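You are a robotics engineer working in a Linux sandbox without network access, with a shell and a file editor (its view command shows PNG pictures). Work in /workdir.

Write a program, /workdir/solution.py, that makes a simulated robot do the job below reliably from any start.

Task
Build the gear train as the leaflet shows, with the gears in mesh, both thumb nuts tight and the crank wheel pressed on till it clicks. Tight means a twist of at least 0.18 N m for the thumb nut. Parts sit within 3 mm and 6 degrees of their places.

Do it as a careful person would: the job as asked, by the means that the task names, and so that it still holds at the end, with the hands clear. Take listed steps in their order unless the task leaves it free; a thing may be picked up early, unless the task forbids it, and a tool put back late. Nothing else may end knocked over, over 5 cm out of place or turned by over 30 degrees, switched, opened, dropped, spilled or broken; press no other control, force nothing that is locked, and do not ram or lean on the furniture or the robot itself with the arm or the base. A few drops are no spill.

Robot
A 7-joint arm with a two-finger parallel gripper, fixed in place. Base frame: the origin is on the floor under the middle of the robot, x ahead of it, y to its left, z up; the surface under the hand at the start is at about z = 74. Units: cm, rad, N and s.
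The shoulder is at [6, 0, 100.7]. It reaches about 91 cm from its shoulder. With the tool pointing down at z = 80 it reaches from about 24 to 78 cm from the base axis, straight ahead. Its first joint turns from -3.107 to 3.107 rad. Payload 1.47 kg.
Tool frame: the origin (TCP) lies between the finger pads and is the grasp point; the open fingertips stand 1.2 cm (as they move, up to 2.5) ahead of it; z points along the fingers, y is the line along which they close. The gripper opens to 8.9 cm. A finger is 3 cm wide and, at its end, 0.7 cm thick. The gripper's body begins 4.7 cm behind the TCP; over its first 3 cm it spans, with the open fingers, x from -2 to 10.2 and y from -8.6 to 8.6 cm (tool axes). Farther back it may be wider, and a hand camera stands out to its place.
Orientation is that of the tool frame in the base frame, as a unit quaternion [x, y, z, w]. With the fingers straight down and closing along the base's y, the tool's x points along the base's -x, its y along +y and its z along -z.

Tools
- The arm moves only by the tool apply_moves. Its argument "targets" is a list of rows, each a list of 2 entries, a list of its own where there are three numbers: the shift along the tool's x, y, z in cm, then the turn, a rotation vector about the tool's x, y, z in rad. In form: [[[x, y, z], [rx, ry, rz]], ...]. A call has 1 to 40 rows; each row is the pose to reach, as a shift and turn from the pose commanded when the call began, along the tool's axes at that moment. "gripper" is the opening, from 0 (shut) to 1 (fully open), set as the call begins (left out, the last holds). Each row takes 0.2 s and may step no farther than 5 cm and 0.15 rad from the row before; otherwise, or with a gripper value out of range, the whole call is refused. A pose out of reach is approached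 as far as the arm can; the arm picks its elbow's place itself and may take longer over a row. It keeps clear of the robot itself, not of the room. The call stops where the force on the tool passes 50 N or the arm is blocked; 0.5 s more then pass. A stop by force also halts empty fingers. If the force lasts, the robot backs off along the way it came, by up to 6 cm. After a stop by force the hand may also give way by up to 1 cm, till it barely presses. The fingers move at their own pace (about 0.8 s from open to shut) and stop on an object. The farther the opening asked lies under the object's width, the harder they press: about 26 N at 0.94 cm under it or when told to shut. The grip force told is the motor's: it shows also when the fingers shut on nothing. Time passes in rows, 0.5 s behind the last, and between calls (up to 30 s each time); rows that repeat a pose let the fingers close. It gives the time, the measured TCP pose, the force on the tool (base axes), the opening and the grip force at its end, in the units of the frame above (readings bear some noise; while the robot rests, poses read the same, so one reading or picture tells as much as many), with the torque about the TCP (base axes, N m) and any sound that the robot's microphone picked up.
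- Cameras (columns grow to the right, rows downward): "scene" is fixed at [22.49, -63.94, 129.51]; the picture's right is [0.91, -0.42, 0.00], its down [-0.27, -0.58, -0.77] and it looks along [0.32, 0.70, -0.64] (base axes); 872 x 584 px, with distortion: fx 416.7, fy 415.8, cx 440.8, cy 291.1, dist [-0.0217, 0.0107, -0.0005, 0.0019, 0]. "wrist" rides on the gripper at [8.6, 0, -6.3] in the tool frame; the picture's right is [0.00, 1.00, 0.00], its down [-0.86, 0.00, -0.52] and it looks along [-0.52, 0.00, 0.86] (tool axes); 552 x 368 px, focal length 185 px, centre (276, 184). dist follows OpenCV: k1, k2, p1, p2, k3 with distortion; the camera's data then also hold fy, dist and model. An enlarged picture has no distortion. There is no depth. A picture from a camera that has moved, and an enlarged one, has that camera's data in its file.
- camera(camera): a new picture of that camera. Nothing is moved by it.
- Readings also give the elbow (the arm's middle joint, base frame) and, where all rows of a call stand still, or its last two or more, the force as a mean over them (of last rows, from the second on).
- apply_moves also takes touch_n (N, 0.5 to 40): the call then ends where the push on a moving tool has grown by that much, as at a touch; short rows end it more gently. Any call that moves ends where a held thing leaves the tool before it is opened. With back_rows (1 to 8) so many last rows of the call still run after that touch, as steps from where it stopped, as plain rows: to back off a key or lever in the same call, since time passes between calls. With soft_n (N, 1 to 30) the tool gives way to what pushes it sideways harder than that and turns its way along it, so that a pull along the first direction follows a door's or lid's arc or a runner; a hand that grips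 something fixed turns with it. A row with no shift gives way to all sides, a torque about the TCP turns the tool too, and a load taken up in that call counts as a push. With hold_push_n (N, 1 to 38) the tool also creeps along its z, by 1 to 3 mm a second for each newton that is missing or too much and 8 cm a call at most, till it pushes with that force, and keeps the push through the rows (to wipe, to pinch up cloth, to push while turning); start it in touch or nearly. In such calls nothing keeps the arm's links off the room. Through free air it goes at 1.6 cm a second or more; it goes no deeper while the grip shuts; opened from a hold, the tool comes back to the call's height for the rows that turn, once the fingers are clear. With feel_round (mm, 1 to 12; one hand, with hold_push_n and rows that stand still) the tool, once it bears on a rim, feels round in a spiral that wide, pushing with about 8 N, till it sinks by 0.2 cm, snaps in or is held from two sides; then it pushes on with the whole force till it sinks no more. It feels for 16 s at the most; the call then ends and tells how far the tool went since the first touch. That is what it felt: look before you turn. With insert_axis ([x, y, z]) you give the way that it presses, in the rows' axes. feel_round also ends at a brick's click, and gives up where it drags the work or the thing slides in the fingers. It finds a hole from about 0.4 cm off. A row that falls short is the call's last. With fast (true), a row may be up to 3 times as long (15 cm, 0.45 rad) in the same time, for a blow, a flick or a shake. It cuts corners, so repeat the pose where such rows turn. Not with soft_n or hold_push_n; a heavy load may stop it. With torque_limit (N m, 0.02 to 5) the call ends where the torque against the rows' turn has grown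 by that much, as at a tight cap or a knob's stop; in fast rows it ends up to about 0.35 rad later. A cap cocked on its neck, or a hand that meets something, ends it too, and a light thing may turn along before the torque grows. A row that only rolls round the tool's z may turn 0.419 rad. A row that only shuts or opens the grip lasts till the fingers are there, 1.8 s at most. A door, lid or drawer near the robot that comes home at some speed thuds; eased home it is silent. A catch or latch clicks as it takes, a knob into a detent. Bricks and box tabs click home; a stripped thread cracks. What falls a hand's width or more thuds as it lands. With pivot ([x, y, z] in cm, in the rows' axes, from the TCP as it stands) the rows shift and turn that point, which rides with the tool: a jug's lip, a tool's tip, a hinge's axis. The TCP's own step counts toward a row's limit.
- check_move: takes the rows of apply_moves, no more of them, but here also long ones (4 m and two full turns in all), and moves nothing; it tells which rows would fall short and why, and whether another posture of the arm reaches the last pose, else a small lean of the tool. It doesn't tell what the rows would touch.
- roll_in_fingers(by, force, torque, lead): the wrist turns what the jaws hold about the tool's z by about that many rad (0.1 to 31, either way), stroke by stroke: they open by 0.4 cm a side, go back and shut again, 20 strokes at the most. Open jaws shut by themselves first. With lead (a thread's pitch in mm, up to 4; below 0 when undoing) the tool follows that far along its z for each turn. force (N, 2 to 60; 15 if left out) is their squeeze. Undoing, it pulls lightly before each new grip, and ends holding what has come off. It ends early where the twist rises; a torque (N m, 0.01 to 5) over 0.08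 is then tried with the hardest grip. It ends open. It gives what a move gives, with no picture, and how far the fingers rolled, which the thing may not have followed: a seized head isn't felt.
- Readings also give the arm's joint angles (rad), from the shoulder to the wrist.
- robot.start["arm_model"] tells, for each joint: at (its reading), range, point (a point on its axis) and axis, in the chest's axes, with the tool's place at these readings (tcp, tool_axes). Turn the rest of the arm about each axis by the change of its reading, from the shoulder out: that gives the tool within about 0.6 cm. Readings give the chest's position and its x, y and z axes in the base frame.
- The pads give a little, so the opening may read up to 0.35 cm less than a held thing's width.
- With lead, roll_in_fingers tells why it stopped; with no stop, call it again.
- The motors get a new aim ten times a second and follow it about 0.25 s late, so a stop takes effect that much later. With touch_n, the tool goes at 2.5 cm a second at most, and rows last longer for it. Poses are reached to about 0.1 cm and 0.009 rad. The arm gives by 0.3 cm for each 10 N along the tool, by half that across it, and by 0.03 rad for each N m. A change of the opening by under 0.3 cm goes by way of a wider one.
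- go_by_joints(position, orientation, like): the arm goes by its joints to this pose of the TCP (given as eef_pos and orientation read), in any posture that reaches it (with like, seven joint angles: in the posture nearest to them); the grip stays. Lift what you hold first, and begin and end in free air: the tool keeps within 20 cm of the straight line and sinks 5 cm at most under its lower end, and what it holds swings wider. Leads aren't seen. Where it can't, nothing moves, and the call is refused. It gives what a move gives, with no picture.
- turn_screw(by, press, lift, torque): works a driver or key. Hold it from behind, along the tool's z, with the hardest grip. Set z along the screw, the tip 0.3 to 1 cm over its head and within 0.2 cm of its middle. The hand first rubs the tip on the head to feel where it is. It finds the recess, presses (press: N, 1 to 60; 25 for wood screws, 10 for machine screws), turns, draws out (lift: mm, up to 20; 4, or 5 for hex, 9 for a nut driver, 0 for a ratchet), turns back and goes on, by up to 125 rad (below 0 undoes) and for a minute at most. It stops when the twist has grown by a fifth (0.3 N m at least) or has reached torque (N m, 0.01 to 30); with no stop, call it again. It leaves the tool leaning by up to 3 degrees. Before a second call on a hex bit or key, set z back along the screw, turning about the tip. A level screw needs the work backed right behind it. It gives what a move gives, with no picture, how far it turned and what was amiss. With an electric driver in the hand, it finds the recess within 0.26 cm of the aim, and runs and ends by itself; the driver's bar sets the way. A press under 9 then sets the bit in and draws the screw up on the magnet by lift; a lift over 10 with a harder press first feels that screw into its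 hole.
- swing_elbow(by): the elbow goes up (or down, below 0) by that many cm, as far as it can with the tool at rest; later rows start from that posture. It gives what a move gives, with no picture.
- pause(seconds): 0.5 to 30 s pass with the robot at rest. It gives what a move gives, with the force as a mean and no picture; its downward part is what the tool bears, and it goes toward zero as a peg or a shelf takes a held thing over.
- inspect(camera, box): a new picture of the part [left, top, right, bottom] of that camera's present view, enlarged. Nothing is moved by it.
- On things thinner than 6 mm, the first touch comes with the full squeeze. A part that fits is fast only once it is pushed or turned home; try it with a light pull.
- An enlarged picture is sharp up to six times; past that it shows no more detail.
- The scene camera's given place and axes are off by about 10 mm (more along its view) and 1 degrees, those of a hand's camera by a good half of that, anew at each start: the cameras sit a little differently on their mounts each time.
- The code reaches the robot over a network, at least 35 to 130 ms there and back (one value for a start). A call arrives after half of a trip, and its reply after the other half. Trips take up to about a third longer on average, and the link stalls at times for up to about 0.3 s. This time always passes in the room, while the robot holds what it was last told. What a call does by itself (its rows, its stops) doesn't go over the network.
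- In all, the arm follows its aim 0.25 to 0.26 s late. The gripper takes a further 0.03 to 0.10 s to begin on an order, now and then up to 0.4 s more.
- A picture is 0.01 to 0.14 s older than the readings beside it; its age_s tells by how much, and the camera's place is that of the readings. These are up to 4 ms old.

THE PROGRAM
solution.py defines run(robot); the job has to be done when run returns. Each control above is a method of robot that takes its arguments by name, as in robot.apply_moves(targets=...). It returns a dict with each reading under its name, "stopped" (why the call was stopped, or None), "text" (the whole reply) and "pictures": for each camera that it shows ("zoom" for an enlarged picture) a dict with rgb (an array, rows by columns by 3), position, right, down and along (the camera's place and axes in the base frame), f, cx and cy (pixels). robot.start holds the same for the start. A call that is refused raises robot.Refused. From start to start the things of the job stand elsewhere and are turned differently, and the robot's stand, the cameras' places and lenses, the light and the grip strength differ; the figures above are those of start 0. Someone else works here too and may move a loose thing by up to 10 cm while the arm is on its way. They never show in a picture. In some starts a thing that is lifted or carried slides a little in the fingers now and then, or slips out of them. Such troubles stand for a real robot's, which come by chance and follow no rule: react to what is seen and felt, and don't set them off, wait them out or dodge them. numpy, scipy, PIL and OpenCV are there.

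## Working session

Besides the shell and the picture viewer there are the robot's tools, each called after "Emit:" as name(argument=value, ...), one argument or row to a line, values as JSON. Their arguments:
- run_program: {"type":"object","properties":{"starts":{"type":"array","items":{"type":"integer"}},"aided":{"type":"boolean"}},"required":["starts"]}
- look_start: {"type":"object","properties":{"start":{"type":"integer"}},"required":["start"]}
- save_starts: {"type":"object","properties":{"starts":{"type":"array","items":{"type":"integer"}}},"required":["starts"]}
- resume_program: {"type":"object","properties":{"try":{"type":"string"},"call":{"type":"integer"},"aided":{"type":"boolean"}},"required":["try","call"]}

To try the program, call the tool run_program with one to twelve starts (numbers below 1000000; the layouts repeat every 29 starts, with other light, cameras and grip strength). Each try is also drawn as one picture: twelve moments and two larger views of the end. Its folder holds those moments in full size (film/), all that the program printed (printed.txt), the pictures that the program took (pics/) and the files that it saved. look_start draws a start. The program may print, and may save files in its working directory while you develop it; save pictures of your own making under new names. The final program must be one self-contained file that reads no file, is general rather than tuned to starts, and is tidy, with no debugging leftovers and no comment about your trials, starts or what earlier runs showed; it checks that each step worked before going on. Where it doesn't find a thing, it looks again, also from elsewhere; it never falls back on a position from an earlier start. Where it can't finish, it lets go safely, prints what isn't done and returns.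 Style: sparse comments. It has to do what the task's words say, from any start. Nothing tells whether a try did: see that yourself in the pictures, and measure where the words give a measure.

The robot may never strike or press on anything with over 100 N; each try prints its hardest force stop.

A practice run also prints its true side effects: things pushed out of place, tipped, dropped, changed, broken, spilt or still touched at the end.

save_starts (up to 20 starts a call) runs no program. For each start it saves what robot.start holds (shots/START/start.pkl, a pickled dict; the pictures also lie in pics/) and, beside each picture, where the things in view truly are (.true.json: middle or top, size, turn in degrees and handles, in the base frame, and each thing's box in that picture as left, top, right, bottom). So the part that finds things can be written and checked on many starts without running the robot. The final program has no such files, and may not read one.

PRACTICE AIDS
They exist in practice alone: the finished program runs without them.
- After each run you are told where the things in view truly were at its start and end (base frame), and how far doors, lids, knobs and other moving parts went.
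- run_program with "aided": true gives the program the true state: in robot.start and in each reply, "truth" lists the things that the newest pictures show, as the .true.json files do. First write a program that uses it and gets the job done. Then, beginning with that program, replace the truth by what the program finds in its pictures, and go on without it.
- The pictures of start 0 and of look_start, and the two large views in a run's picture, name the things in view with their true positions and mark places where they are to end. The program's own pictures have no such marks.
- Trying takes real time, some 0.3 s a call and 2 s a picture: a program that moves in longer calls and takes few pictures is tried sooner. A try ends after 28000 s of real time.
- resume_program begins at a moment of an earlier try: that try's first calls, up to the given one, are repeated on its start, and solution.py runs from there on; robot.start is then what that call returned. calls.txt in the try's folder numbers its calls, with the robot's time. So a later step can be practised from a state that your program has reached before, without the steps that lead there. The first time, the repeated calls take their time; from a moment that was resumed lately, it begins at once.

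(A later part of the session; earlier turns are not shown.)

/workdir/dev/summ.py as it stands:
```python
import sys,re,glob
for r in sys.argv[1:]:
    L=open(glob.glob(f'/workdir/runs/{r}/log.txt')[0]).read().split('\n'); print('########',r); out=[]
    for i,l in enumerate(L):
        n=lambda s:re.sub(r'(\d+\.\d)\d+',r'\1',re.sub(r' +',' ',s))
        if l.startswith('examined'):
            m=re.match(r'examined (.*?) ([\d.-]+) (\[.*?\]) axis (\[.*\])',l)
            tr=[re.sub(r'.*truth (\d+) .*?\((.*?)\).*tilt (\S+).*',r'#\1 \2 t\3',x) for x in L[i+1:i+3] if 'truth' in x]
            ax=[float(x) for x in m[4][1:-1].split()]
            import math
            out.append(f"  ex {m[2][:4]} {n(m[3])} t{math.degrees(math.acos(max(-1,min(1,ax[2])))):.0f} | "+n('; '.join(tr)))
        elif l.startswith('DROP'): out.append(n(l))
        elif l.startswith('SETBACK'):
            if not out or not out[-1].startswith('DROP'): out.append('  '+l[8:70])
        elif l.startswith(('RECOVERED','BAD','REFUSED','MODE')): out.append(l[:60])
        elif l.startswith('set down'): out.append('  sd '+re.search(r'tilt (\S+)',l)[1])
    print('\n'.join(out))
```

```bash
cd /workdir && python dev/summ.py 017_start0 017_start3 017_start5 017_start7 017_start14 | awk '{k=$0; gsub(/#[0-9]+/,"",k); gsub(/[0-9]\.[0-9][0-9] /,"",k); if (seen[k]++<2 || $1=="sd" || $1=="########") print}' | cut -c1-120
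```

```text
######## 017_start0
MODE A
DROP short spacer [54.0 -3.7 81.3 ]
  ex 0.35 [56.2 -1.8 78.9] t73 | #46 54.0 -3.8 75.7 t0
  short spacer it was not found
  ex 0.38 [55.2 -1.9 79.2] t106 | #79 54.0 -3.8 75.7 t0
  short spacer it was not found
######## 017_start3
MODE A
  short spacer it was not where it had been seen
  ex 0.87 [42.1 21.9 74.9] t180 | #46 42.1 21.9 74.5 t0
DROP short spacer [ 56.1 -15.3 81.2 ]
  ex 0.87 [ 56.1 -15.3 75.1 ] t0 | #69 56.1 -15.3 75.7 t0
DROP long spacer [ 58.6 -17.4 81.3 ]
  ex 0.74 [ 68.5 -18.8 74.6] t90 | #98 69.5 -18.9 74.7 t90
  sd 1.300
  ex 0.79 [ 44.6 -21.2 74.6] t90 | #103 43.8 -21.6 74.7 t90
  sd 1.300
  ex 0.88 [ 45.0 -20.9 75.8] t180 | #108 45.0 -21.0 74.9 t0
DROP drive pinion [58.3 -7.6 81.3 ]
  ex 0.44 [ 61.1 -10.7 76.5] t100 | #137 60.7 -13.3 76.1 t98
  drive pinion the fingers met something
  ex 0.48 [ 61.1 -10.7 76.3 ] t98 | #160 60.8 -13.4 76.1 t98
  drive pinion the fingers met something
  ex 0.47 [ 61.2 -10.7 76.4] t99 | #183 60.7 -13.4 76.1 t98
  ex 0.39 [ 61.1 -10.7 76.4] t101 | #206 60.7 -13.4 76.1 t98
  ex 0.25 [ 61.1 -10.6 76.6] t110 | #209 60.7 -13.4 76.1 t98
  ex 0.10 [47.8 58.6 79.1] t123 | #212 60.7 -13.4 76.1 t98
  ex 0.11 [33.6 50.1 75.7] t87 | #215 60.7 -13.4 76.1 t98
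  ex 0.11 [81.5 53.7 77.7] t104 | #218 60.7 -13.4 76.1 t98
  ex 0.36 [ 61.1 -10.7 76.5] t101 | #233 60.7 -13.4 76.1 t98
  drive pinion it was not found
  ex 0.45 [ 61.1 -10.7 76.4] t99 | #254 60.7 -13.4 76.1 t98
  sd 1.400
  ex 0.64 [40.3 -0.4 73.9] t0 | #259 40.3 -0.4 76.7 t0
DROP red double gear [ 57.9 -13.7 81.4 ]
  ex 0.41 [82.1 55.4 75.9] t142 | #294 58.0 -13.8 77.2 t0
  red double gear it lies out of reach
  ex 0.58 [ 58.0 -13.8 76.3] t0 | #315 58.0 -13.8 77.2 t0
  red double gear injected after mounting
  ex 0.35 [82.0 54.6 75.3] t38 | #338 58.0 -13.8 77.2 t0
  ex 0.58 [ 58.0 -13.8 76.3] t0 | #341 58.0 -13.8 77.2 t0
DROP bridge plate [ 56.9 -15.9 81.8 ]
  ex 0.76 [ 50.0 -15.4 73.9] t0 | #374 50.1 -15.5 74.4 t0
DROP first thumb nut [62.3 -2.0 81.8 ]
  ex 0.42 [ 55.4 -12.2 76.0] t75 | #403 73.3 -21.7 74.7 t0; #403 63.7 -2.0 75.3 t90
BAD GRIP 0.000
  first thumb nut the fingers did not get hold of it
  ex 0.48 [ 55.5 -14.5 75.1 ] t114 | #426 73.3 -21.7 74.7 t0; #426 63.7 -2.0 75.3 t90
  first thumb nut it was not where it had been seen
  ex 0.46 [ 55.4 -12.2 76.0] t74 | #448 73.3 -21.7 74.7 t0; #448 63.7 -2.0 75.3 t90
BAD GRIP 0.000
  first thumb nut the fingers did not get hold of it
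  ex 0.49 [ 55.6 -14.5 75.1] t114 | #471 73.3 -21.7 74.7 t0; #471 63.7 -2.0 75.3 t90
  first thumb nut it was not where it had been seen
  ex 0.49 [ 55.5 -14.5 75.2] t114 | #493 73.3 -21.7 74.7 t0; #493 63.7 -2.0 75.3 t90
  ex 0.45 [ 55.6 -14.5 75.2] t115 | #515 73.3 -21.7 74.7 t0; #515 63.7 -2.0 75.3 t90
  ex 0.50 [ 55.6 -14.5 75.2] t114 | #537 73.3 -21.7 74.7 t0; #537 63.7 -2.0 75.3 t90
######## 017_start5
DROP short spacer [59.3 1.1 81.6 ]
  ex 0.84 [59.3 1.2 75.2 ] t0 | #46 59.4 1.2 75.7 t0
DROP long spacer [57.5 2.0 81.5 ]
  ex 0.79 [ 47.2 -20.7 74.6] t89 | #75 46.3 -20.7 74.7 t90
  sd 1.300
  ex 0.77 [ 41.5 -23.6 74.7] t91 | #80 40.9 -24.3 74.7 t90
  sd 1.300
  ex 0.77 [ 43.0 -20.9 75.9] t180 | #85 43.1 -20.9 75.0 t180
DROP yellow double gear [60.3 9.8 82.2 ]
  ex 0.61 [60.8 9.9 75.2] t4 | #120 60.9 9.9 76.2 t3
DROP red double gear [58.8 9.8 81.9]
  ex 0.68 [64.1 6.2 75.8] t176 | #149 64.1 6.3 75.0 t176
  sd 1.400
  ex 0.68 [48.6 5.3 75.7] t180 | #154 48.7 5.4 74.9 t180
  sd 1.350
  ex 0.67 [43.3 14.9 73.9] t0 | #159 43.3 14.9 74.9 t0
DROP blue output gear [60.3 -0.5 81.2 ]
  ex 0.61 [60.0 -0.9 77.0 ] t46 | #188 60.5 -0.8 77.5 t46
  sd 0.000
  ex 0.65 [45.4 8.6 73.9] t0 | #193 45.4 8.7 74.6 t0
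DROP bridge plate [57.2 7.8 81.8 ]
  ex 0.72 [51.4 8.0 73.9] t0 | #222 51.4 8.1 74.4 t180
  bridge plate injected after mounting
  ex 0.51 [ 40.6 -51.9 74.4] t75 | #247 57.9 8.0 79.0 t180
  bridge plate it was not where it had been seen
  ex 0.57 [ 38.6 -53.4 75.2] t105 | #269 57.9 8.0 79.0 t180
  bridge plate it was not where it had been seen
  ex 0.45 [ 40.9 -53.3 75.2] t107 | #291 57.9 8.0 79.0 t180
  ex 0.60 [ 38.5 -53.4 75.3] t105 | #313 57.9 8.0 79.0 t180
  ex 0.46 [ 54.0 -53.9 74.9] t80 | #335 57.9 8.0 79.0 t180
  ex 0.59 [ 42.0 -53.4 75.2] t105 | #357 57.9 8.0 79.0 t180
######## 017_start7
DROP short spacer [58.3 -3.1 81.3]
  ex 0.89 [59.5 -1.4 76.1] t180 | #46 59.6 -1.5 75.7 t0
DROP drive pinion [58.5 8.2 81.4 ]
  ex 0.46 [58.9 8.4 76.5] t115 | #81 59.6 10.8 75.4 t115
  sd 1.350
  ex 0.54 [ 40.5 -15.0 73.9] t0 | #86 40.5 -15.0 76.7 t0
DROP yellow double gear [60.7 -2.9 81.7 ]
  ex 0.68 [61.4 -3.7 75.1] t0 | #115 61.5 -3.8 76.1 t0
DROP red double gear [53.7 -1.3 81.8 ]
  ex 0.63 [52.2 -1.4 74.7] t17 | #144 52.0 -1.4 75.6 t17
  sd -0.150
  ex 0.72 [ 40.8 -14.6 73.9] t0 | #149 40.8 -14.6 74.9 t0
DROP bridge plate [59.7 -6.3 81.9]
  ex 0.77 [62.2 -5.9 75.1 ] t0 | #184 62.2 -5.9 75.6 t0
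  bridge plate the fingers met something
  ex 0.77 [62.2 -5.8 75.1] t0 | #207 62.2 -5.9 75.6 t0
  bridge plate the fingers met something
  ex 0.77 [62.2 -5.8 75.1 ] t0 | #230 62.2 -5.9 75.6 t0
  ex 0.76 [62.2 -5.8 75.1] t0 | #253 62.2 -5.9 75.6 t0
  ex 0.75 [62.2 -5.9 75.1] t0 | #276 62.2 -5.9 75.6 t0
  ex 0.77 [62.2 -5.9 75.1] t3 | #299 62.2 -5.9 75.6 t0
  ex 0.76 [62.2 -5.8 75.1] t3 | #322 62.2 -5.9 75.6 t0
  sd -0.300
  ex 0.77 [70.7 0.3 73.9 ] t3 | #327 70.8 0.3 74.4 t0
  first thumb nut injected after mounting
  ex 0.55 [56.9 -3.6 74.5 ] t26 | #358 38.3 -5.4 74.7 t0; #358 58.0 7.6 80.1 t0
  ex 0.54 [57.0 -3.6 74.3] t25 | #380 38.3 -5.4 74.7 t0; #380 58.0 7.6 80.1 t0
  ex 0.60 [56.1 -3.6 76.1] t154 | #402 38.3 -5.4 74.7 t0; #402 58.0 7.6 80.1 t0
  ex 0.58 [56.2 -3.7 76.0 ] t156 | #424 38.3 -5.4 74.7 t0; #424 58.0 7.6 80.1 t0
  ex 0.58 [56.1 -3.5 76.2] t152 | #446 38.3 -5.4 74.7 t0; #446 58.0 7.6 80.1 t0
  ex 0.59 [56.2 -3.8 75.8] t155 | #468 38.3 -5.4 74.7 t0; #468 58.0 7.6 80.1 t0
  ex 0.55 [56.1 -3.6 76.1] t156 | #490 38.3 -5.4 74.7 t0; #490 58.0 7.6 80.1 t0
######## 017_start14
DROP short spacer [60.1 -1.8 81.2 ]
  ex 0.83 [60.1 -1.7 75.1] t0 | #46 60.1 -1.8 75.7 t0
DROP long spacer [57.8 -4.6 81.5 ]
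  ex 0.91 [45.4 -8.3 73.9] t0 | #75 45.4 -8.3 74.9 t0
DROP yellow double gear [57.0 0.7 81.9 ]
  ex 0.68 [50.8 2.6 75.7] t180 | #110 50.8 2.6 74.9 t180
  sd 1.350
  ex 0.69 [40.4 -3.6 73.9] t0 | #115 40.4 -3.6 74.9 t0
DROP blue output gear [59.4 -7.7 82.0 ]
  ex 0.68 [65.5 -9.3 75.1] t180 | #150 65.5 -9.3 74.6 t180
  sd 1.300
  ex 0.68 [43.1 -4.3 74. ] t0 | #155 43.2 -4.3 74.6 t0
DROP bridge plate [59.0 1.6 81.7 ]
  ex 0.73 [64.5 1.9 73.9] t3 | #184 64.6 2.0 74.4 t180
  sd 0.000
  ex 0.73 [69.6 0.4 73.9] t3 | #189 69.7 0.4 74.4 t180
  sd 0.000
  ex 0.72 [69.7 0.7 73.9] t4 | #194 69.8 0.8 74.4 t180
  sd 0.000
  ex 0.74 [69.8 0.5 73.9] t3 | #199 69.8 0.6 74.4 t180
  sd 0.000
  ex 0.72 [69.5 0.5 73.9] t3 | 
  bridge plate it could not be stood up
  ex 0.72 [69.5 0.4 73.8] t4 | 
  sd 0.000
  ex 0.73 [69.6 0.4 73.8] t4 | #230 69.7 0.5 74.4 t180
  sd 0.000
  ex 0.74 [69.6 0.6 73.9] t3 | #235 69.7 0.6 74.4 t180
  sd 0.000
  ex 0.74 [69.7 0.3 73.9] t3 | #240 69.8 0.4 74.4 t180
  sd 0.000
  ex 0.72 [69.6 0.4 73.9] t3 | #245 69.7 0.4 74.4 t180
  bridge plate it could not be stood up
  ex 0.73 [69.6 0.4 73.9 ] t3 | #266 69.7 0.4 74.4 t180
  sd 0.000
  ex 0.73 [69.7 0.6 73.9] t0 | #271 69.8 0.7 74.4 t180
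  first thumb nut injected after mounting
  ex 0.49 [55.5 -4.4 75.2] t112 | #302 74.2 -11.5 74.7 t0; #302 57.9 7.6 80.1 t0
  ex 0.62 [56.1 -3.7 76.1] t154 | #324 74.2 -11.5 74.7 t0; #324 57.9 7.6 80.1 t0
  ex 0.49 [55.5 -4.5 75.1] t112 | #346 74.2 -11.5 74.7 t0; #346 57.9 7.6 80.1 t0
  ex 0.53 [56.1 -4.1 76.0] t44 | #368 74.2 -11.5 74.7 t0; #368 57.9 7.6 80.1 t0
  ex 0.43 [57.1 -4.1 73.9] t26 | #390 74.2 -11.5 74.7 t0; #390 57.9 7.6 80.1 t0
  ex 0.36 [57.0 -3.9 76.8] t119 | #412 74.2 -11.5 74.7 t0; #412 57.9 7.6 80.1 t0
  ex 0.43 [57. 0.0 75.3] t135 | #415 74.2 -11.5 74.7 t0; #415 57.9 7.6 80.1 t0
  ex 0.52 [56.9 -3.6 74.5] t26 | #437 74.2 -11.5 74.7 t0; #437 57.9 7.6 80.1 t0
```

```bash
cd /workdir && for r in 017_start5 017_start14; do grep -B4 -A1 -i 'stopped.*\(50 N\|passed\|blocked\|limit\)' runs/$r/log.txt | cut -c1-260; done; echo; grep -h 'stopped' runs/017*/log.txt | sed 's/.*stopped/stopped/; s/[0-9]\+/N/g' | cut -c1-110 | sort | uniq -c; grep -h rolled runs/017*/log.txt | cut -c1-120
```

```text
  move [ 45.38  -20.69   79.464] 4 {} err [0.05  0.08  0.076] [0. 0. 0.] F [0.5, 0.8, -0.8] gap 1.34 t 296.2 
  move [ 43.367 -21.422  80.09 ] 19 {} err [-0.047  0.052 -0.09 ] [0.008 0.002 0.005] F [0.4, -0.2, 0.0] gap 1.34 t 300.7 
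  move [ 41.46  -22.116  80.09 ] 19 {} err [-0.03  -0.034 -0.02 ] [0.005 0.002 0.003] F [0.8, 0.6, 0.4] gap 1.34 t 306.5 
  move [ 41.46  -22.116  77.773] 4 {} err [ 0.16  -0.114  0.357] [-0.005 -0.007  0.002] F [-0.3, 0.0, -0.2] gap 1.34 t 307.9 the wrist leant on something, up to 25 N
  move [ 41.46  -22.116  76.323] 14 {'touch_n': 3} err [ 0.54  -0.654  1.927] [-0.025 -0.013  0.001] F [-0.2, -0.7, 0.9] gap 1.34 t 309.5 the wrist leant on something, up to 41 N | hardest press of base, trunk or arm so far: 32 N | stops so far: 1 | stopped in
  move [ 42.   -22.77  82.26] 3 {} err [-0.04  0.17  0.03] [-0.002  0.001  0.002] F [0.6, -0.6, 0.4] gap 2.76 t 311.7 hardest press of base, trunk or arm so far: 32 N | stops so far: 1
--
  move [51.287 11.706 76.657] 2 {} err [ 0.233 -0.056  0.203] [ 0.003 -0.008  0.001] F [0.0, -12.6, 34.7] gap 3.17 t 1189.8 hardest press of base, trunk or arm so far: 32 N | stops so far: 1
  move [51.287 11.706 76.657] 2 {} err [ 0.053 -0.026  0.233] [-0.004 -0.002 -0.002] F [-0.6, -12.6, 38.1] gap 3.11 t 1190.8 hardest press of base, trunk or arm so far: 32 N | stops so far: 1
  move [51.287 11.706 76.657] 2 {} err [ 0.043 -0.026  0.213] [-0.004 -0.007 -0.002] F [-0.9, -15.0, 40.5] gap 3.11 t 1191.9 hardest press of base, trunk or arm so far: 32 N | stops so far: 1
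  move [51.287 11.706 76.657] 2 {} err [ 0.043 -0.036  0.223] [ 0.006 -0.006 -0.005] F [-1.4, -14.1, 44.4] gap 3.11 t 1192.9 hardest press of base, trunk or arm so far: 32 N | stops so far: 1
  move [51.287 11.706 76.657] 2 {} err [0.183 0.044 0.203] [ 0.005 -0.015 -0.002] F [-2.4, 0.7, 4.1] gap 3.02 t 1193.9 hardest press of base, trunk or arm so far: 32 N | stops so far: 2, the hardest at 51 N | stopped in row 2: the force on the tool passed its 
  move [51.54  11.75  80.928] 6 {} err [-0.02  -0.13  -0.128] [-0.003  0.003 -0.   ] F [-0.4, 0.1, -0.7] gap 2.39 t 1196.9 hardest press of base, trunk or arm so far: 32 N | stops so far: 2, the hardest at 51 N
  move [64.724 -1.606 76.511] 2 {} err [ 0.156 -0.044  0.369] [-0.001 -0.001 -0.001] F [-5.6, -2.1, 30.9] gap 3.32 t 888.3 
  move [64.724 -1.606 76.511] 2 {} err [ 0.176 -0.034  0.369] [-0.003 -0.    -0.001] F [-4.8, -1.6, 36.5] gap 3.4 t 889.3 
  move [64.724 -1.606 76.511] 2 {} err [ 0.176 -0.054  0.359] [0.006 0.003 0.   ] F [-4.7, -1.1, 41.5] gap 3.4 t 890.3 
  move [64.724 -1.606 76.511] 2 {} err [ 0.156 -0.034  0.369] [-0.007 -0.002  0.   ] F [-3.8, -1.9, 45.1] gap 3.36 t 891.3 
  move [64.724 -1.606 76.511] 2 {} err [0.216 0.076 0.319] [-0.002  0.013  0.   ] F [0.6, 0.2, 1.7] gap 3.66 t 892.4 stops so far: 1, the hardest at 50 N | stopped in row 2: the force on the tool passed its limit at 50 N (the readings are from after the stop);
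set down bridge plate tilt 0.000 8.583 [69.77  -3.079 77.019]

      1 stopped in row N: the arm was blocked (hand on something outside); the commanded pose is now the measured one
     98 stopped in row N: the force on the tool changed by as much as was asked; the commanded pose now lies on the ro
      2 stopped in row N: the force on the tool passed its limit at N N (the readings are from after the stop); the co
rolled [57.96  7.58 82.57] 
rolled [58.    7.65 82.38] 
rolled [57.92  7.6  82.31] the twist at the wrist rose to the torque asked for
rolled [57.9   7.59 82.25] 
rolled [57.88  7.58 82.2 ] the twist at the wrist rose to the torque asked for
rolled [57.93  7.63 82.65] 
rolled [58.    7.6  82.56] 
rolled [57.97  7.58 82.6 ] the twist at the wrist rose to the torque asked for
rolled [57.9   7.62 82.58] it turns too hard, or the strokes slip, at about 0.23 N m
```

```bash
cd /workdir && grep -h '^grip bridge' runs/017_start7/log.txt | awk 'NR%2==0' | cut -c1-170; grep -h '^grip drive' runs/017_start3/log.txt | awk 'NR%2==0'| cut -c1-170;  grep -h '^grip long' runs/017_start2/log.txt | awk 'NR%2==0'| cut -c1-170; grep -h -B1 'fingers met' runs/017_start[37]/log.txt | grep move | cut -c1-130 | head -4
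```

```text
grip bridge plate [ 66.042 -44.706  74.   ] 0.000 ([ 2.791  0.    -3.6    0.    -0.05   1.4  ] back 0.425 room 3.041 cost 2.538)
grip bridge plate [62.235 -5.896 75.2  ] 0.000 ([1.4 0.  3.6 0.  0.  0.7] back 0.350 room -0.969 cost 43.683)
grip bridge plate [62.235 -5.895 75.2  ] 0.000 ([1.4 0.  3.6 0.  0.  0.7] back 0.350 room -0.925 cost 42.196)
grip bridge plate [62.235 -5.907 75.2  ] 0.000 ([1.401 0.    3.6   0.    0.    0.7  ] back 0.350 room -0.921 cost 42.041)
grip bridge plate [62.203 -5.867 75.2  ] 0.000 ([1.4 0.  3.6 0.  0.  0.7] back 0.350 room -0.948 cost 42.966)
grip bridge plate [62.227 -5.909 75.2  ] 0.000 ([1.4 0.  3.6 0.  0.  0.7] back 0.350 room -0.945 cost 42.876)
grip bridge plate [62.246 -5.91  75.2  ] 0.000 ([1.4 0.  3.6 0.  0.  0.7] back 0.350 room -0.962 cost 43.429)
grip bridge plate [62.183 -5.95  75.176] 0.041 ([ 1.399  0.     3.6    0.    -0.3    0.7  ] back 0.728 room -0.794 cost 43.854)
grip bridge plate [70.806  0.361 74.   ] 0.000 ([1.582 0.    0.    0.    0.    1.4  ] back 0.350 room 3.064 cost 0.000)
grip drive pinion [ 72.108 -10.445  74.   ] 0.000 ([-1.57  0.    0.    0.    0.    1.4 ] back 0.000 room 4.319 cost 0.000)
grip drive pinion [ 61.145 -10.734  76.508] 1.744 ([-1.737  0.     0.    -1.    -0.375  0.7  ] back 0.000 room -0.271 cost 20.464)
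grip drive pinion [ 61.236 -10.72   76.39 ] 1.711 ([-1.732  0.15   0.     0.    -0.15   1.4  ] back 0.093 room -0.262 cost 20.042)
grip drive pinion [ 61.206 -10.671  76.457] 1.727 ([-1.732  0.     0.    -1.    -0.45   1.4  ] back 0.016 room -0.268 cost 20.091)
grip drive pinion [ 61.136 -10.772  76.476] 1.723 ([-1.731  0.15   0.     0.    -0.225  0.7  ] back 0.192 room -0.246 cost 20.315)
grip drive pinion [40.339 -0.423 74.   ] 0.000 ([-1.571  0.     0.     0.     0.     1.4  ] back 0.000 room 6.807 cost 0.000)
grip long spacer [36.729  6.405 74.   ] 0.000 ([2.443 0.    0.    0.    0.    1.4  ] back 0.000 room 0.947 cost 0.000)
grip long spacer [35.251  0.882 74.689] 1.557 ([ 2.036  0.     0.     1.    -0.     1.4  ] back 0.045 room 1.056 cost 3.342)
grip long spacer [ 33.747 -18.283  74.661] 1.562 ([ 0.315  0.     0.     1.    -0.     1.4  ] back 0.047 room 3.105 cost 3.157)
grip long spacer [ 34.166 -19.016  74.642] 1.554 ([ 0.591  0.     0.     1.    -0.     1.4  ] back 0.036 room 3.542 cost 2.993)
grip long spacer [ 33.687 -19.342  74.637] 1.541 ([ 0.596  0.     0.     1.    -0.     1.4  ] back 0.024 room 4.004 cost 2.778)
grip long spacer [ 36.205 -17.686  74.   ] 0.000 ([1.571 0.    0.    0.    0.    1.4  ] back 0.000 room 4.538 cost 0.000)
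  move [ 60.774 -12.921  78.203] 11 {'touch_n': 5} err [ 0.066 -0.029  0.367] [-0.006  0.003  0.001] F [0.0, -0.2, 0.1] gap 2.0 t 
  move [ 60.801 -13.547  78.009] 10 {'touch_n': 5} err [ 0.049 -0.043  2.331] [-0.001  0.002  0.   ] F [3.5, -0.6, -1.7] gap 2.65 
  move [ 60.815 -13.169  78.222] 10 {'touch_n': 5} err [0.025 0.129 1.148] [-0.001  0.002  0.002] F [-0.3, 1.5, 0.2] gap 2.66 t 77
  move [62.848 -2.351 77.857] 8 {'touch_n': 5} err [0.112 0.011 0.763] [ 0.006  0.002 -0.003] F [0.8, -0.9, 1.1] gap 3.11 t 852.2 
```

```bash
cd /workdir; ls; ls runs | tail -40; wc -l src/*.py dev/*.py; cat build.sh
```

```text
__pycache__
build.sh
dev
pics
runs
shots
solution.py
src
start0
002_start0
003_start0
004_start0
005_start0
006_start0
007_start0
008_start0
009_start12
009_start5
010_start41
010_start7
011_start10
011_start2
011_start8
011_start9
012_start0
013_start1
013_start2
013_start3
013_start4
013_start5
013_start6
014_start1
014_start4
015_start10
015_start11
015_start12
015_start7
015_start8
015_start9
016_start7
017_start0
017_start13
017_start14
017_start2
017_start3
017_start5
017_start6
017_start7
    76 src/a_geom.py
   182 src/b_shapes.py
   289 src/c_view.py
   126 src/d_arm.py
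   247 src/e_bench.py
   416 src/f_job.py
    61 dev/aid1.py
    73 dev/aid2.py
    41 dev/arm0.py
    53 dev/arm1.py
    70 dev/arm2.py
    83 dev/collect.py
    11 dev/data.py
    34 dev/debug.py
    52 dev/faults.py
    30 dev/lib.py
    10 dev/mont.py
  1365 dev/sol_014.py
    17 dev/summ.py
    55 dev/t1.py
    19 dev/t2.py
    42 dev/t3.py
    27 dev/t4.py
    44 dev/t5.py
    13 dev/t6.py
    13 dev/u1.py
    10 dev/u2.py
    22 dev/u3.py
    22 dev/u4.py
    17 dev/u5.py
    39 dev/u6.py
    11 dev/u7.py
     7 dev/u8.py
    12 dev/u9.py
    26 dev/v0.py
    12 dev/w1.py
    18 dev/w2.py
    12 dev/w3.py
    21 dev/w4.py
     7 dev/x1.py
    11 dev/x2.py
  3696 total
#!/bin/bash
cd /workdir
if [ "$1" = final ]; then cat src/*.py | grep -v '#D$' > solution.py; else cat src/*.py dev/debug.py $1 > solution.py; fi
python -m py_compile solution.py && wc solution.py
```

```bash
cd /workdir; cat src/a_geom.py src/b_shapes.py
```

```text
"""Builds the gear train: finds the parts with the wrist camera and sets them in the leaflet's order."""
import re
from dataclasses import dataclass

import cv2
import numpy as np
from scipy.ndimage import map_coordinates, maximum_filter
from scipy.spatial.transform import Rotation

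UP = np.array([0.0, 0.0, 1.0])
OPEN = 8.9
TABLE = 74.0
SAFE = TABLE + 15
AREA = ((30, -58), (90, 58))
SHOULDER = np.array([6.0, 0.0, 100.7])


def pose(at=(0, 0, 0), turn=(0, 0, 0)):
    T = np.eye(4)
    T[:3, :3] = Rotation.from_rotvec(turn).as_matrix()
    T[:3, 3] = at
    return T


def flat(at, yaw=0.0):
    return pose(at, (0, 0, yaw))


def hand(at, heading, tilt=0.0):
    """Fingers down, camera toward heading; tilt swings the fingers to the camera's side."""
    return flat(at, heading) @ pose(turn=(np.pi, 0, 0)) @ pose(turn=(0, tilt, 0))


def shifted(T, by):
    return pose(by) @ T


def place(T, points):
    return np.asarray(points) @ T[:3, :3].T + T[:3, 3]


def rotvec(R):
    return Rotation.from_matrix(R[:3, :3]).as_rotvec()


def yaw_of(T):
    return np.arctan2(T[1, 0], T[0, 0])


def lean_of(T):
    return np.arccos(np.clip(T[2, 2], -1, 1))


def wrap(angle, period=2 * np.pi):
    return (angle + period / 2) % period - period / 2


def unit(v):
    return v / (np.linalg.norm(v, axis=-1, keepdims=True) + 1e-9)


def grid(*axes):
    return np.stack(np.meshgrid(*axes, indexing="ij"), -1).reshape(-1, len(axes))


def span(reach, step):
    n = int(round(reach / step))
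    return np.arange(-n, n + 1) * step


def fingertip(gap):
    """How far the fingertips stand ahead of the TCP."""
    return np.sqrt(5.5 ** 2 - (gap / 2 - 0.894) ** 2) - 2.984


inv = np.linalg.inv


# Shapes. An edge is a short segment, given as its middle and its direction times its length.

def segments(corners, count=1):
    return np.array([(a + (b - a) * (i + 0.5) / count, (b - a) / count)
                     for a, b in zip(corners[:-1], corners[1:]) for i in range(count)])


def ring(radius, z, x=0.0):
    count = int(max(20, 24 * radius))
    way = np.exp(2j * np.pi * np.arange(count) / count)
    at, along = x + radius * way, 2j * np.pi * radius * way / count
    return np.stack([np.c_[at.real, at.imag, np.full(count, z)], np.c_[along.real, along.imag, np.zeros(count)]], 1)


def oblong(length, width, z, y=0.0, counts=(40, 16)):
    corners = np.array([(1, 1), (-1, 1), (-1, -1), (1, -1), (1, 1)]) * (length / 2, width / 2)
    corners = np.c_[corners + (0, y), np.full(5, z)]
    return np.concatenate([segments(corners[i:i + 2], counts[i % 2]) for i in range(4)])


def teeth(count):
    pitch = count / 10
    flank = np.array([(pitch - 0.17, 0.175), (pitch, 0.147), (pitch + 0.195, 0.053)])
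    outline = np.c_[np.r_[flank * (1, -1), flank[::-1]], np.zeros(6)]
    return np.concatenate([segments(place(flat((0, 0, 0), a), outline)) for a in 2 * np.pi * np.arange(count) / count])


def raised(edges, z):
    return edges + [z * UP, 0 * UP]


def facing(outline, eye):
    return ((eye - outline[:, 0]) * np.cross(outline[:, 1], UP)).sum(1) > 0


def behind(points, eye, drum):
    """Which points an upright drum (x, y, radius, bottom, top) hides from the eye."""
    x, y, radius, low, high = drum
    ray = eye - points
    ends = np.sort((np.array([low, high]) - points[:, 2:]) / (ray[:, 2:] + 1e-9), axis=1).clip(0, 1)
    off = points[:, :2] - (x, y)
    nearest = -(off * ray[:, :2]).sum(1) / ((ray[:, :2] ** 2).sum(1) + 1e-9)
    nearest = nearest.clip(ends[:, 0], ends[:, 1])
    miss = np.linalg.norm(off + nearest[:, None] * ray[:, :2], axis=1)
    return (ends[:, 1] - ends[:, 0] > 1e-3) & (miss < radius - 0.02)


class Shape:
    """face: the level edges a thing is searched by; period: the turn after which it looks the same;
    rough: what it looks like out of focus."""

    fold = 2

    def __init__(self, face, period=0.0, lines=(), drums=(), prisms=(), blocks=(), rough=None):
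        self.face, self.period, self.drums, self.prisms = face, period, drums, prisms
        self.rough = rough or self
        self.solids = [*drums, *blocks]
        self.lines = np.concatenate([face, *lines])
        rims = [raised(outline, z) for outline, *ends in prisms for z in ends]
        self.hull = np.concatenate([self.lines, *rims])[::2, 0]
        self.radius = np.linalg.norm(self.hull[:, :2], axis=1).max()
        self.spins = (np.arange(0, period + 1e-6, 0.12 / self.radius) if self.radius < 5 else
                      np.r_[span(0.04, 0.02), np.pi + span(0.04, 0.02)])

    def edges(self, eye):
        edges = [self.lines]
        for x, y, radius, low, high in self.drums:
            view = eye[:2] - (x, y)
            open_angle = np.arccos(min(1.0, radius / (np.linalg.norm(view) + 1e-9)))
            for a in np.arctan2(view[1], view[0]) + np.array([-1, 1]) * open_angle:
                side = (x + radius * np.cos(a), y + radius * np.sin(a))
                edges.append(segments(np.array([(*side, low), (*side, high)]), int((high - low) / 0.2)))
        for outline, low, high in self.prisms:
            near = facing(outline, eye)
            edges += [raised(outline[near | (eye[2] < low)], low), raised(outline[near | (eye[2] > high)], high)]
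        return self.unhidden(np.concatenate(edges), eye)

    def unhidden(self, edges, eye):
        for solid in self.solids:
            edges = edges[~behind(edges[:, 0], eye, solid)]
        return edges


class Base(Shape):
    """A dark plate with a light label; its edges run with the darker side on their left."""

    fold = 1

    def __init__(self):
        self.label = oblong(7.55, 1.14, 1.22, 3.35, (20, 14)) * [[1], [-1]]
        self.rim = oblong(23, 8.5, 1.07, counts=(36, 28))
        pins = [(u, 0, 0.45, 1.2, 5.9) for u in AXLES] + [(u, 0, 0.9, 1.2, 6.6) for u in STUDS]
        super().__init__(np.r_[self.label, self.rim], 2 * np.pi, blocks=pins)

    def edges(self, eye):
        return self.unhidden(np.r_[self.label, self.rim[~facing(self.rim, eye)]], eye)


class Tray(Shape):
    """The top of a tray's rim: a light line between darker sides."""

    fold = 1

    def __init__(self, length, width):
        self.half = np.array([length, width]) / 2
        outer, inner = (oblong(length - d, width - d, TRAY_RIM, counts=(40, 40)) for d in (0, 0.55))
        self.outline = Shape(inner, np.pi)
        super().__init__(np.r_[outer * [[1], [-1]], inner], np.pi)


def stack(*drums):
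    """Plain drums (radius, bottom, top) on one axis."""
    return Shape(np.concatenate([ring(radius, z) for radius, *ends in drums for z in ends]),
                 drums=[(0, 0, *drum) for drum in drums])


def spacer(height):
    return Shape(np.r_[ring(0.7, height - 0.04), ring(0.32, height)], lines=[ring(0.7, 0.04), ring(0.32, 0)],
                 drums=[(0, 0, 0.7, 0.04, height - 0.04)])


AXLES, STUDS = (5.4, 1.8, -1.8, -5.4), (9.6, -9.6)
BASE_HALF, BASE_TOP, PIN_TOPS = (11.5, 4.25), 1.2, 6.8
TRAY_FLOOR, TRAY_RIM = 0.4, 1.2
BASE = Base()
TRAYS = Tray(24, 19), Tray(26, 19)
LEAFLET = Shape(segments(np.array([(-21, 0, 0.1), (21, 0, 0.1)]), 80), np.pi)
PINION = Shape(ring(0.3, 5.4), 2 * np.pi / 10, [ring(0.64, 4.46), ring(0.5, 4.6), ring(0.65, 0.81), ring(0.32, -0.01)],
               drums=[(0, 0, 0.64, 0.8, 4.46), (0, 0, 0.39, 4.6, 5.25)], prisms=[(teeth(10), 0, 0.8)],
               blocks=[(0, 0, 0.9, 0, 0.8)], rough=stack((1.05, 0, 0.8), (0.64, 0.8, 4.5), (0.4, 4.5, 5.4)))
DOUBLE = Shape(ring(1.96, 0.82), 2 * np.pi / 5, [ring(0.315, 1.81), ring(0.315, -0.01)],
               prisms=[(teeth(25), 0, 0.8), (teeth(10), 0.8, 1.8)],
               blocks=[(0, 0, 2.35, 0, 0.8), (0, 0, 0.9, 0.8, 1.8)], rough=stack((2.52, 0, 0.8), (1.03, 0.8, 1.8)))
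SINGLE = Shape(ring(1.96, 0.82), 2 * np.pi / 25, [ring(0.89, 1.17), ring(0.315, 1.21), ring(0.315, -0.01)],
               prisms=[(teeth(25), 0, 0.8)], blocks=[(0, 0, 2.35, 0, 0.8), (0, 0, 0.9, 0.8, 1.17)],
               rough=stack((2.52, 0, 0.8)))
BRIDGE = Shape(np.concatenate([oblong(21.2, 2.4, 0.8), ring(0.7, 0.8, AXLES[0])]
                              + [ring(0.35, 0.8, u) for u in STUDS + AXLES[1:]]), 2 * np.pi,
               prisms=[(oblong(21.2, 2.4, 0, counts=(20, 8)), 0, 0.8)],
               rough=Shape(oblong(21.2, 2.4, 0.4, counts=(24, 4))))
NUT = Shape(np.r_[ring(1.27, 1.37), ring(0.31, 1.4)], lines=[ring(1.27, 0.41), ring(0.8, 0), ring(0.31, 0)],
            drums=[(0, 0, 1.27, 0.41, 1.37), (0, 0, 0.8, 0, 0.41)])
CRANK = Shape(np.r_[ring(2.19, 1.13), ring(1.7, 1.2)], 2 * np.pi, [ring(2.19, 0.13), ring(0.5, 2.93, 1.4)],
              drums=[(0, 0, 2.19, 0.13, 1.13), (1.4, 0, 0.5, 1.2, 2.93)], rough=stack((2.19, 0.1, 1.15)))


@dataclass(eq=False)
class Part:
    name: str
    shape: Shape
    width: float        # between the fingers
    height: float
    waist: float        # height of what the pads hold, over its foot
    topple: float       # the lean from which it still falls back upright
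    along: float        # its place on the base's row of pins
    entry: float        # height of its foot over the table as it meets the pin
    seat: float         # and when it has come to rest there
    hue: float = None   # degrees, for the coloured parts
    dark: bool = None   # for the spacers

    def __post_init__(self):
        self.reversible = self.dark is not None or self.shape is BRIDGE
        self.home = self.seat - 0.6 * (self.shape is NUT)
        self.middle = self.height / 2 * UP
        self.size = np.linalg.norm(self.shape.hull - self.middle, axis=1).max()
        self.flip = pose(2 * self.waist * UP, (np.pi, 0, 0))


PARTS = [
    Part("short spacer", spacer(0.95), 1.4, 0.95, 0.5, 0.75, -1.8, 5.9, 1.4, dark=False),
    Part("long spacer", spacer(1.9), 1.4, 1.9, 0.95, 0.45, -5.4, 5.9, 1.4, dark=True),
    Part("drive pinion", PINION, 1.3, 5.4, 2.6, 0.25, 5.4, 5.2, 1.4, hue=134),
    Part("yellow double gear", DOUBLE, 5.4, 1.8, 0.4, 1.32, 1.8, 5.9, 1.4, hue=56),
    Part("red double gear", DOUBLE, 5.4, 1.8, 0.4, 1.32, -1.8, 5.9, 2.35, hue=2),
    Part("blue output gear", SINGLE, 5.4, 1.2, 0.4, 1.35, -5.4, 5.9, 3.3, hue=-144),
    Part("bridge plate", BRIDGE, 2.4, 0.8, 0.4, 1.2, 0.0, 6.8, 4.6),
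    Part("first thumb nut", NUT, 2.6, 1.4, 0.9, 0.6, 9.6, 6.6, 6.0),
    Part("second thumb nut", NUT, 2.6, 1.4, 0.9, 0.6, -9.6, 6.6, 6.0),
    Part("crank wheel", CRANK, 4.4, 3.0, 0.65, 1.1, 5.4, 6.8, 6.0),
]
```

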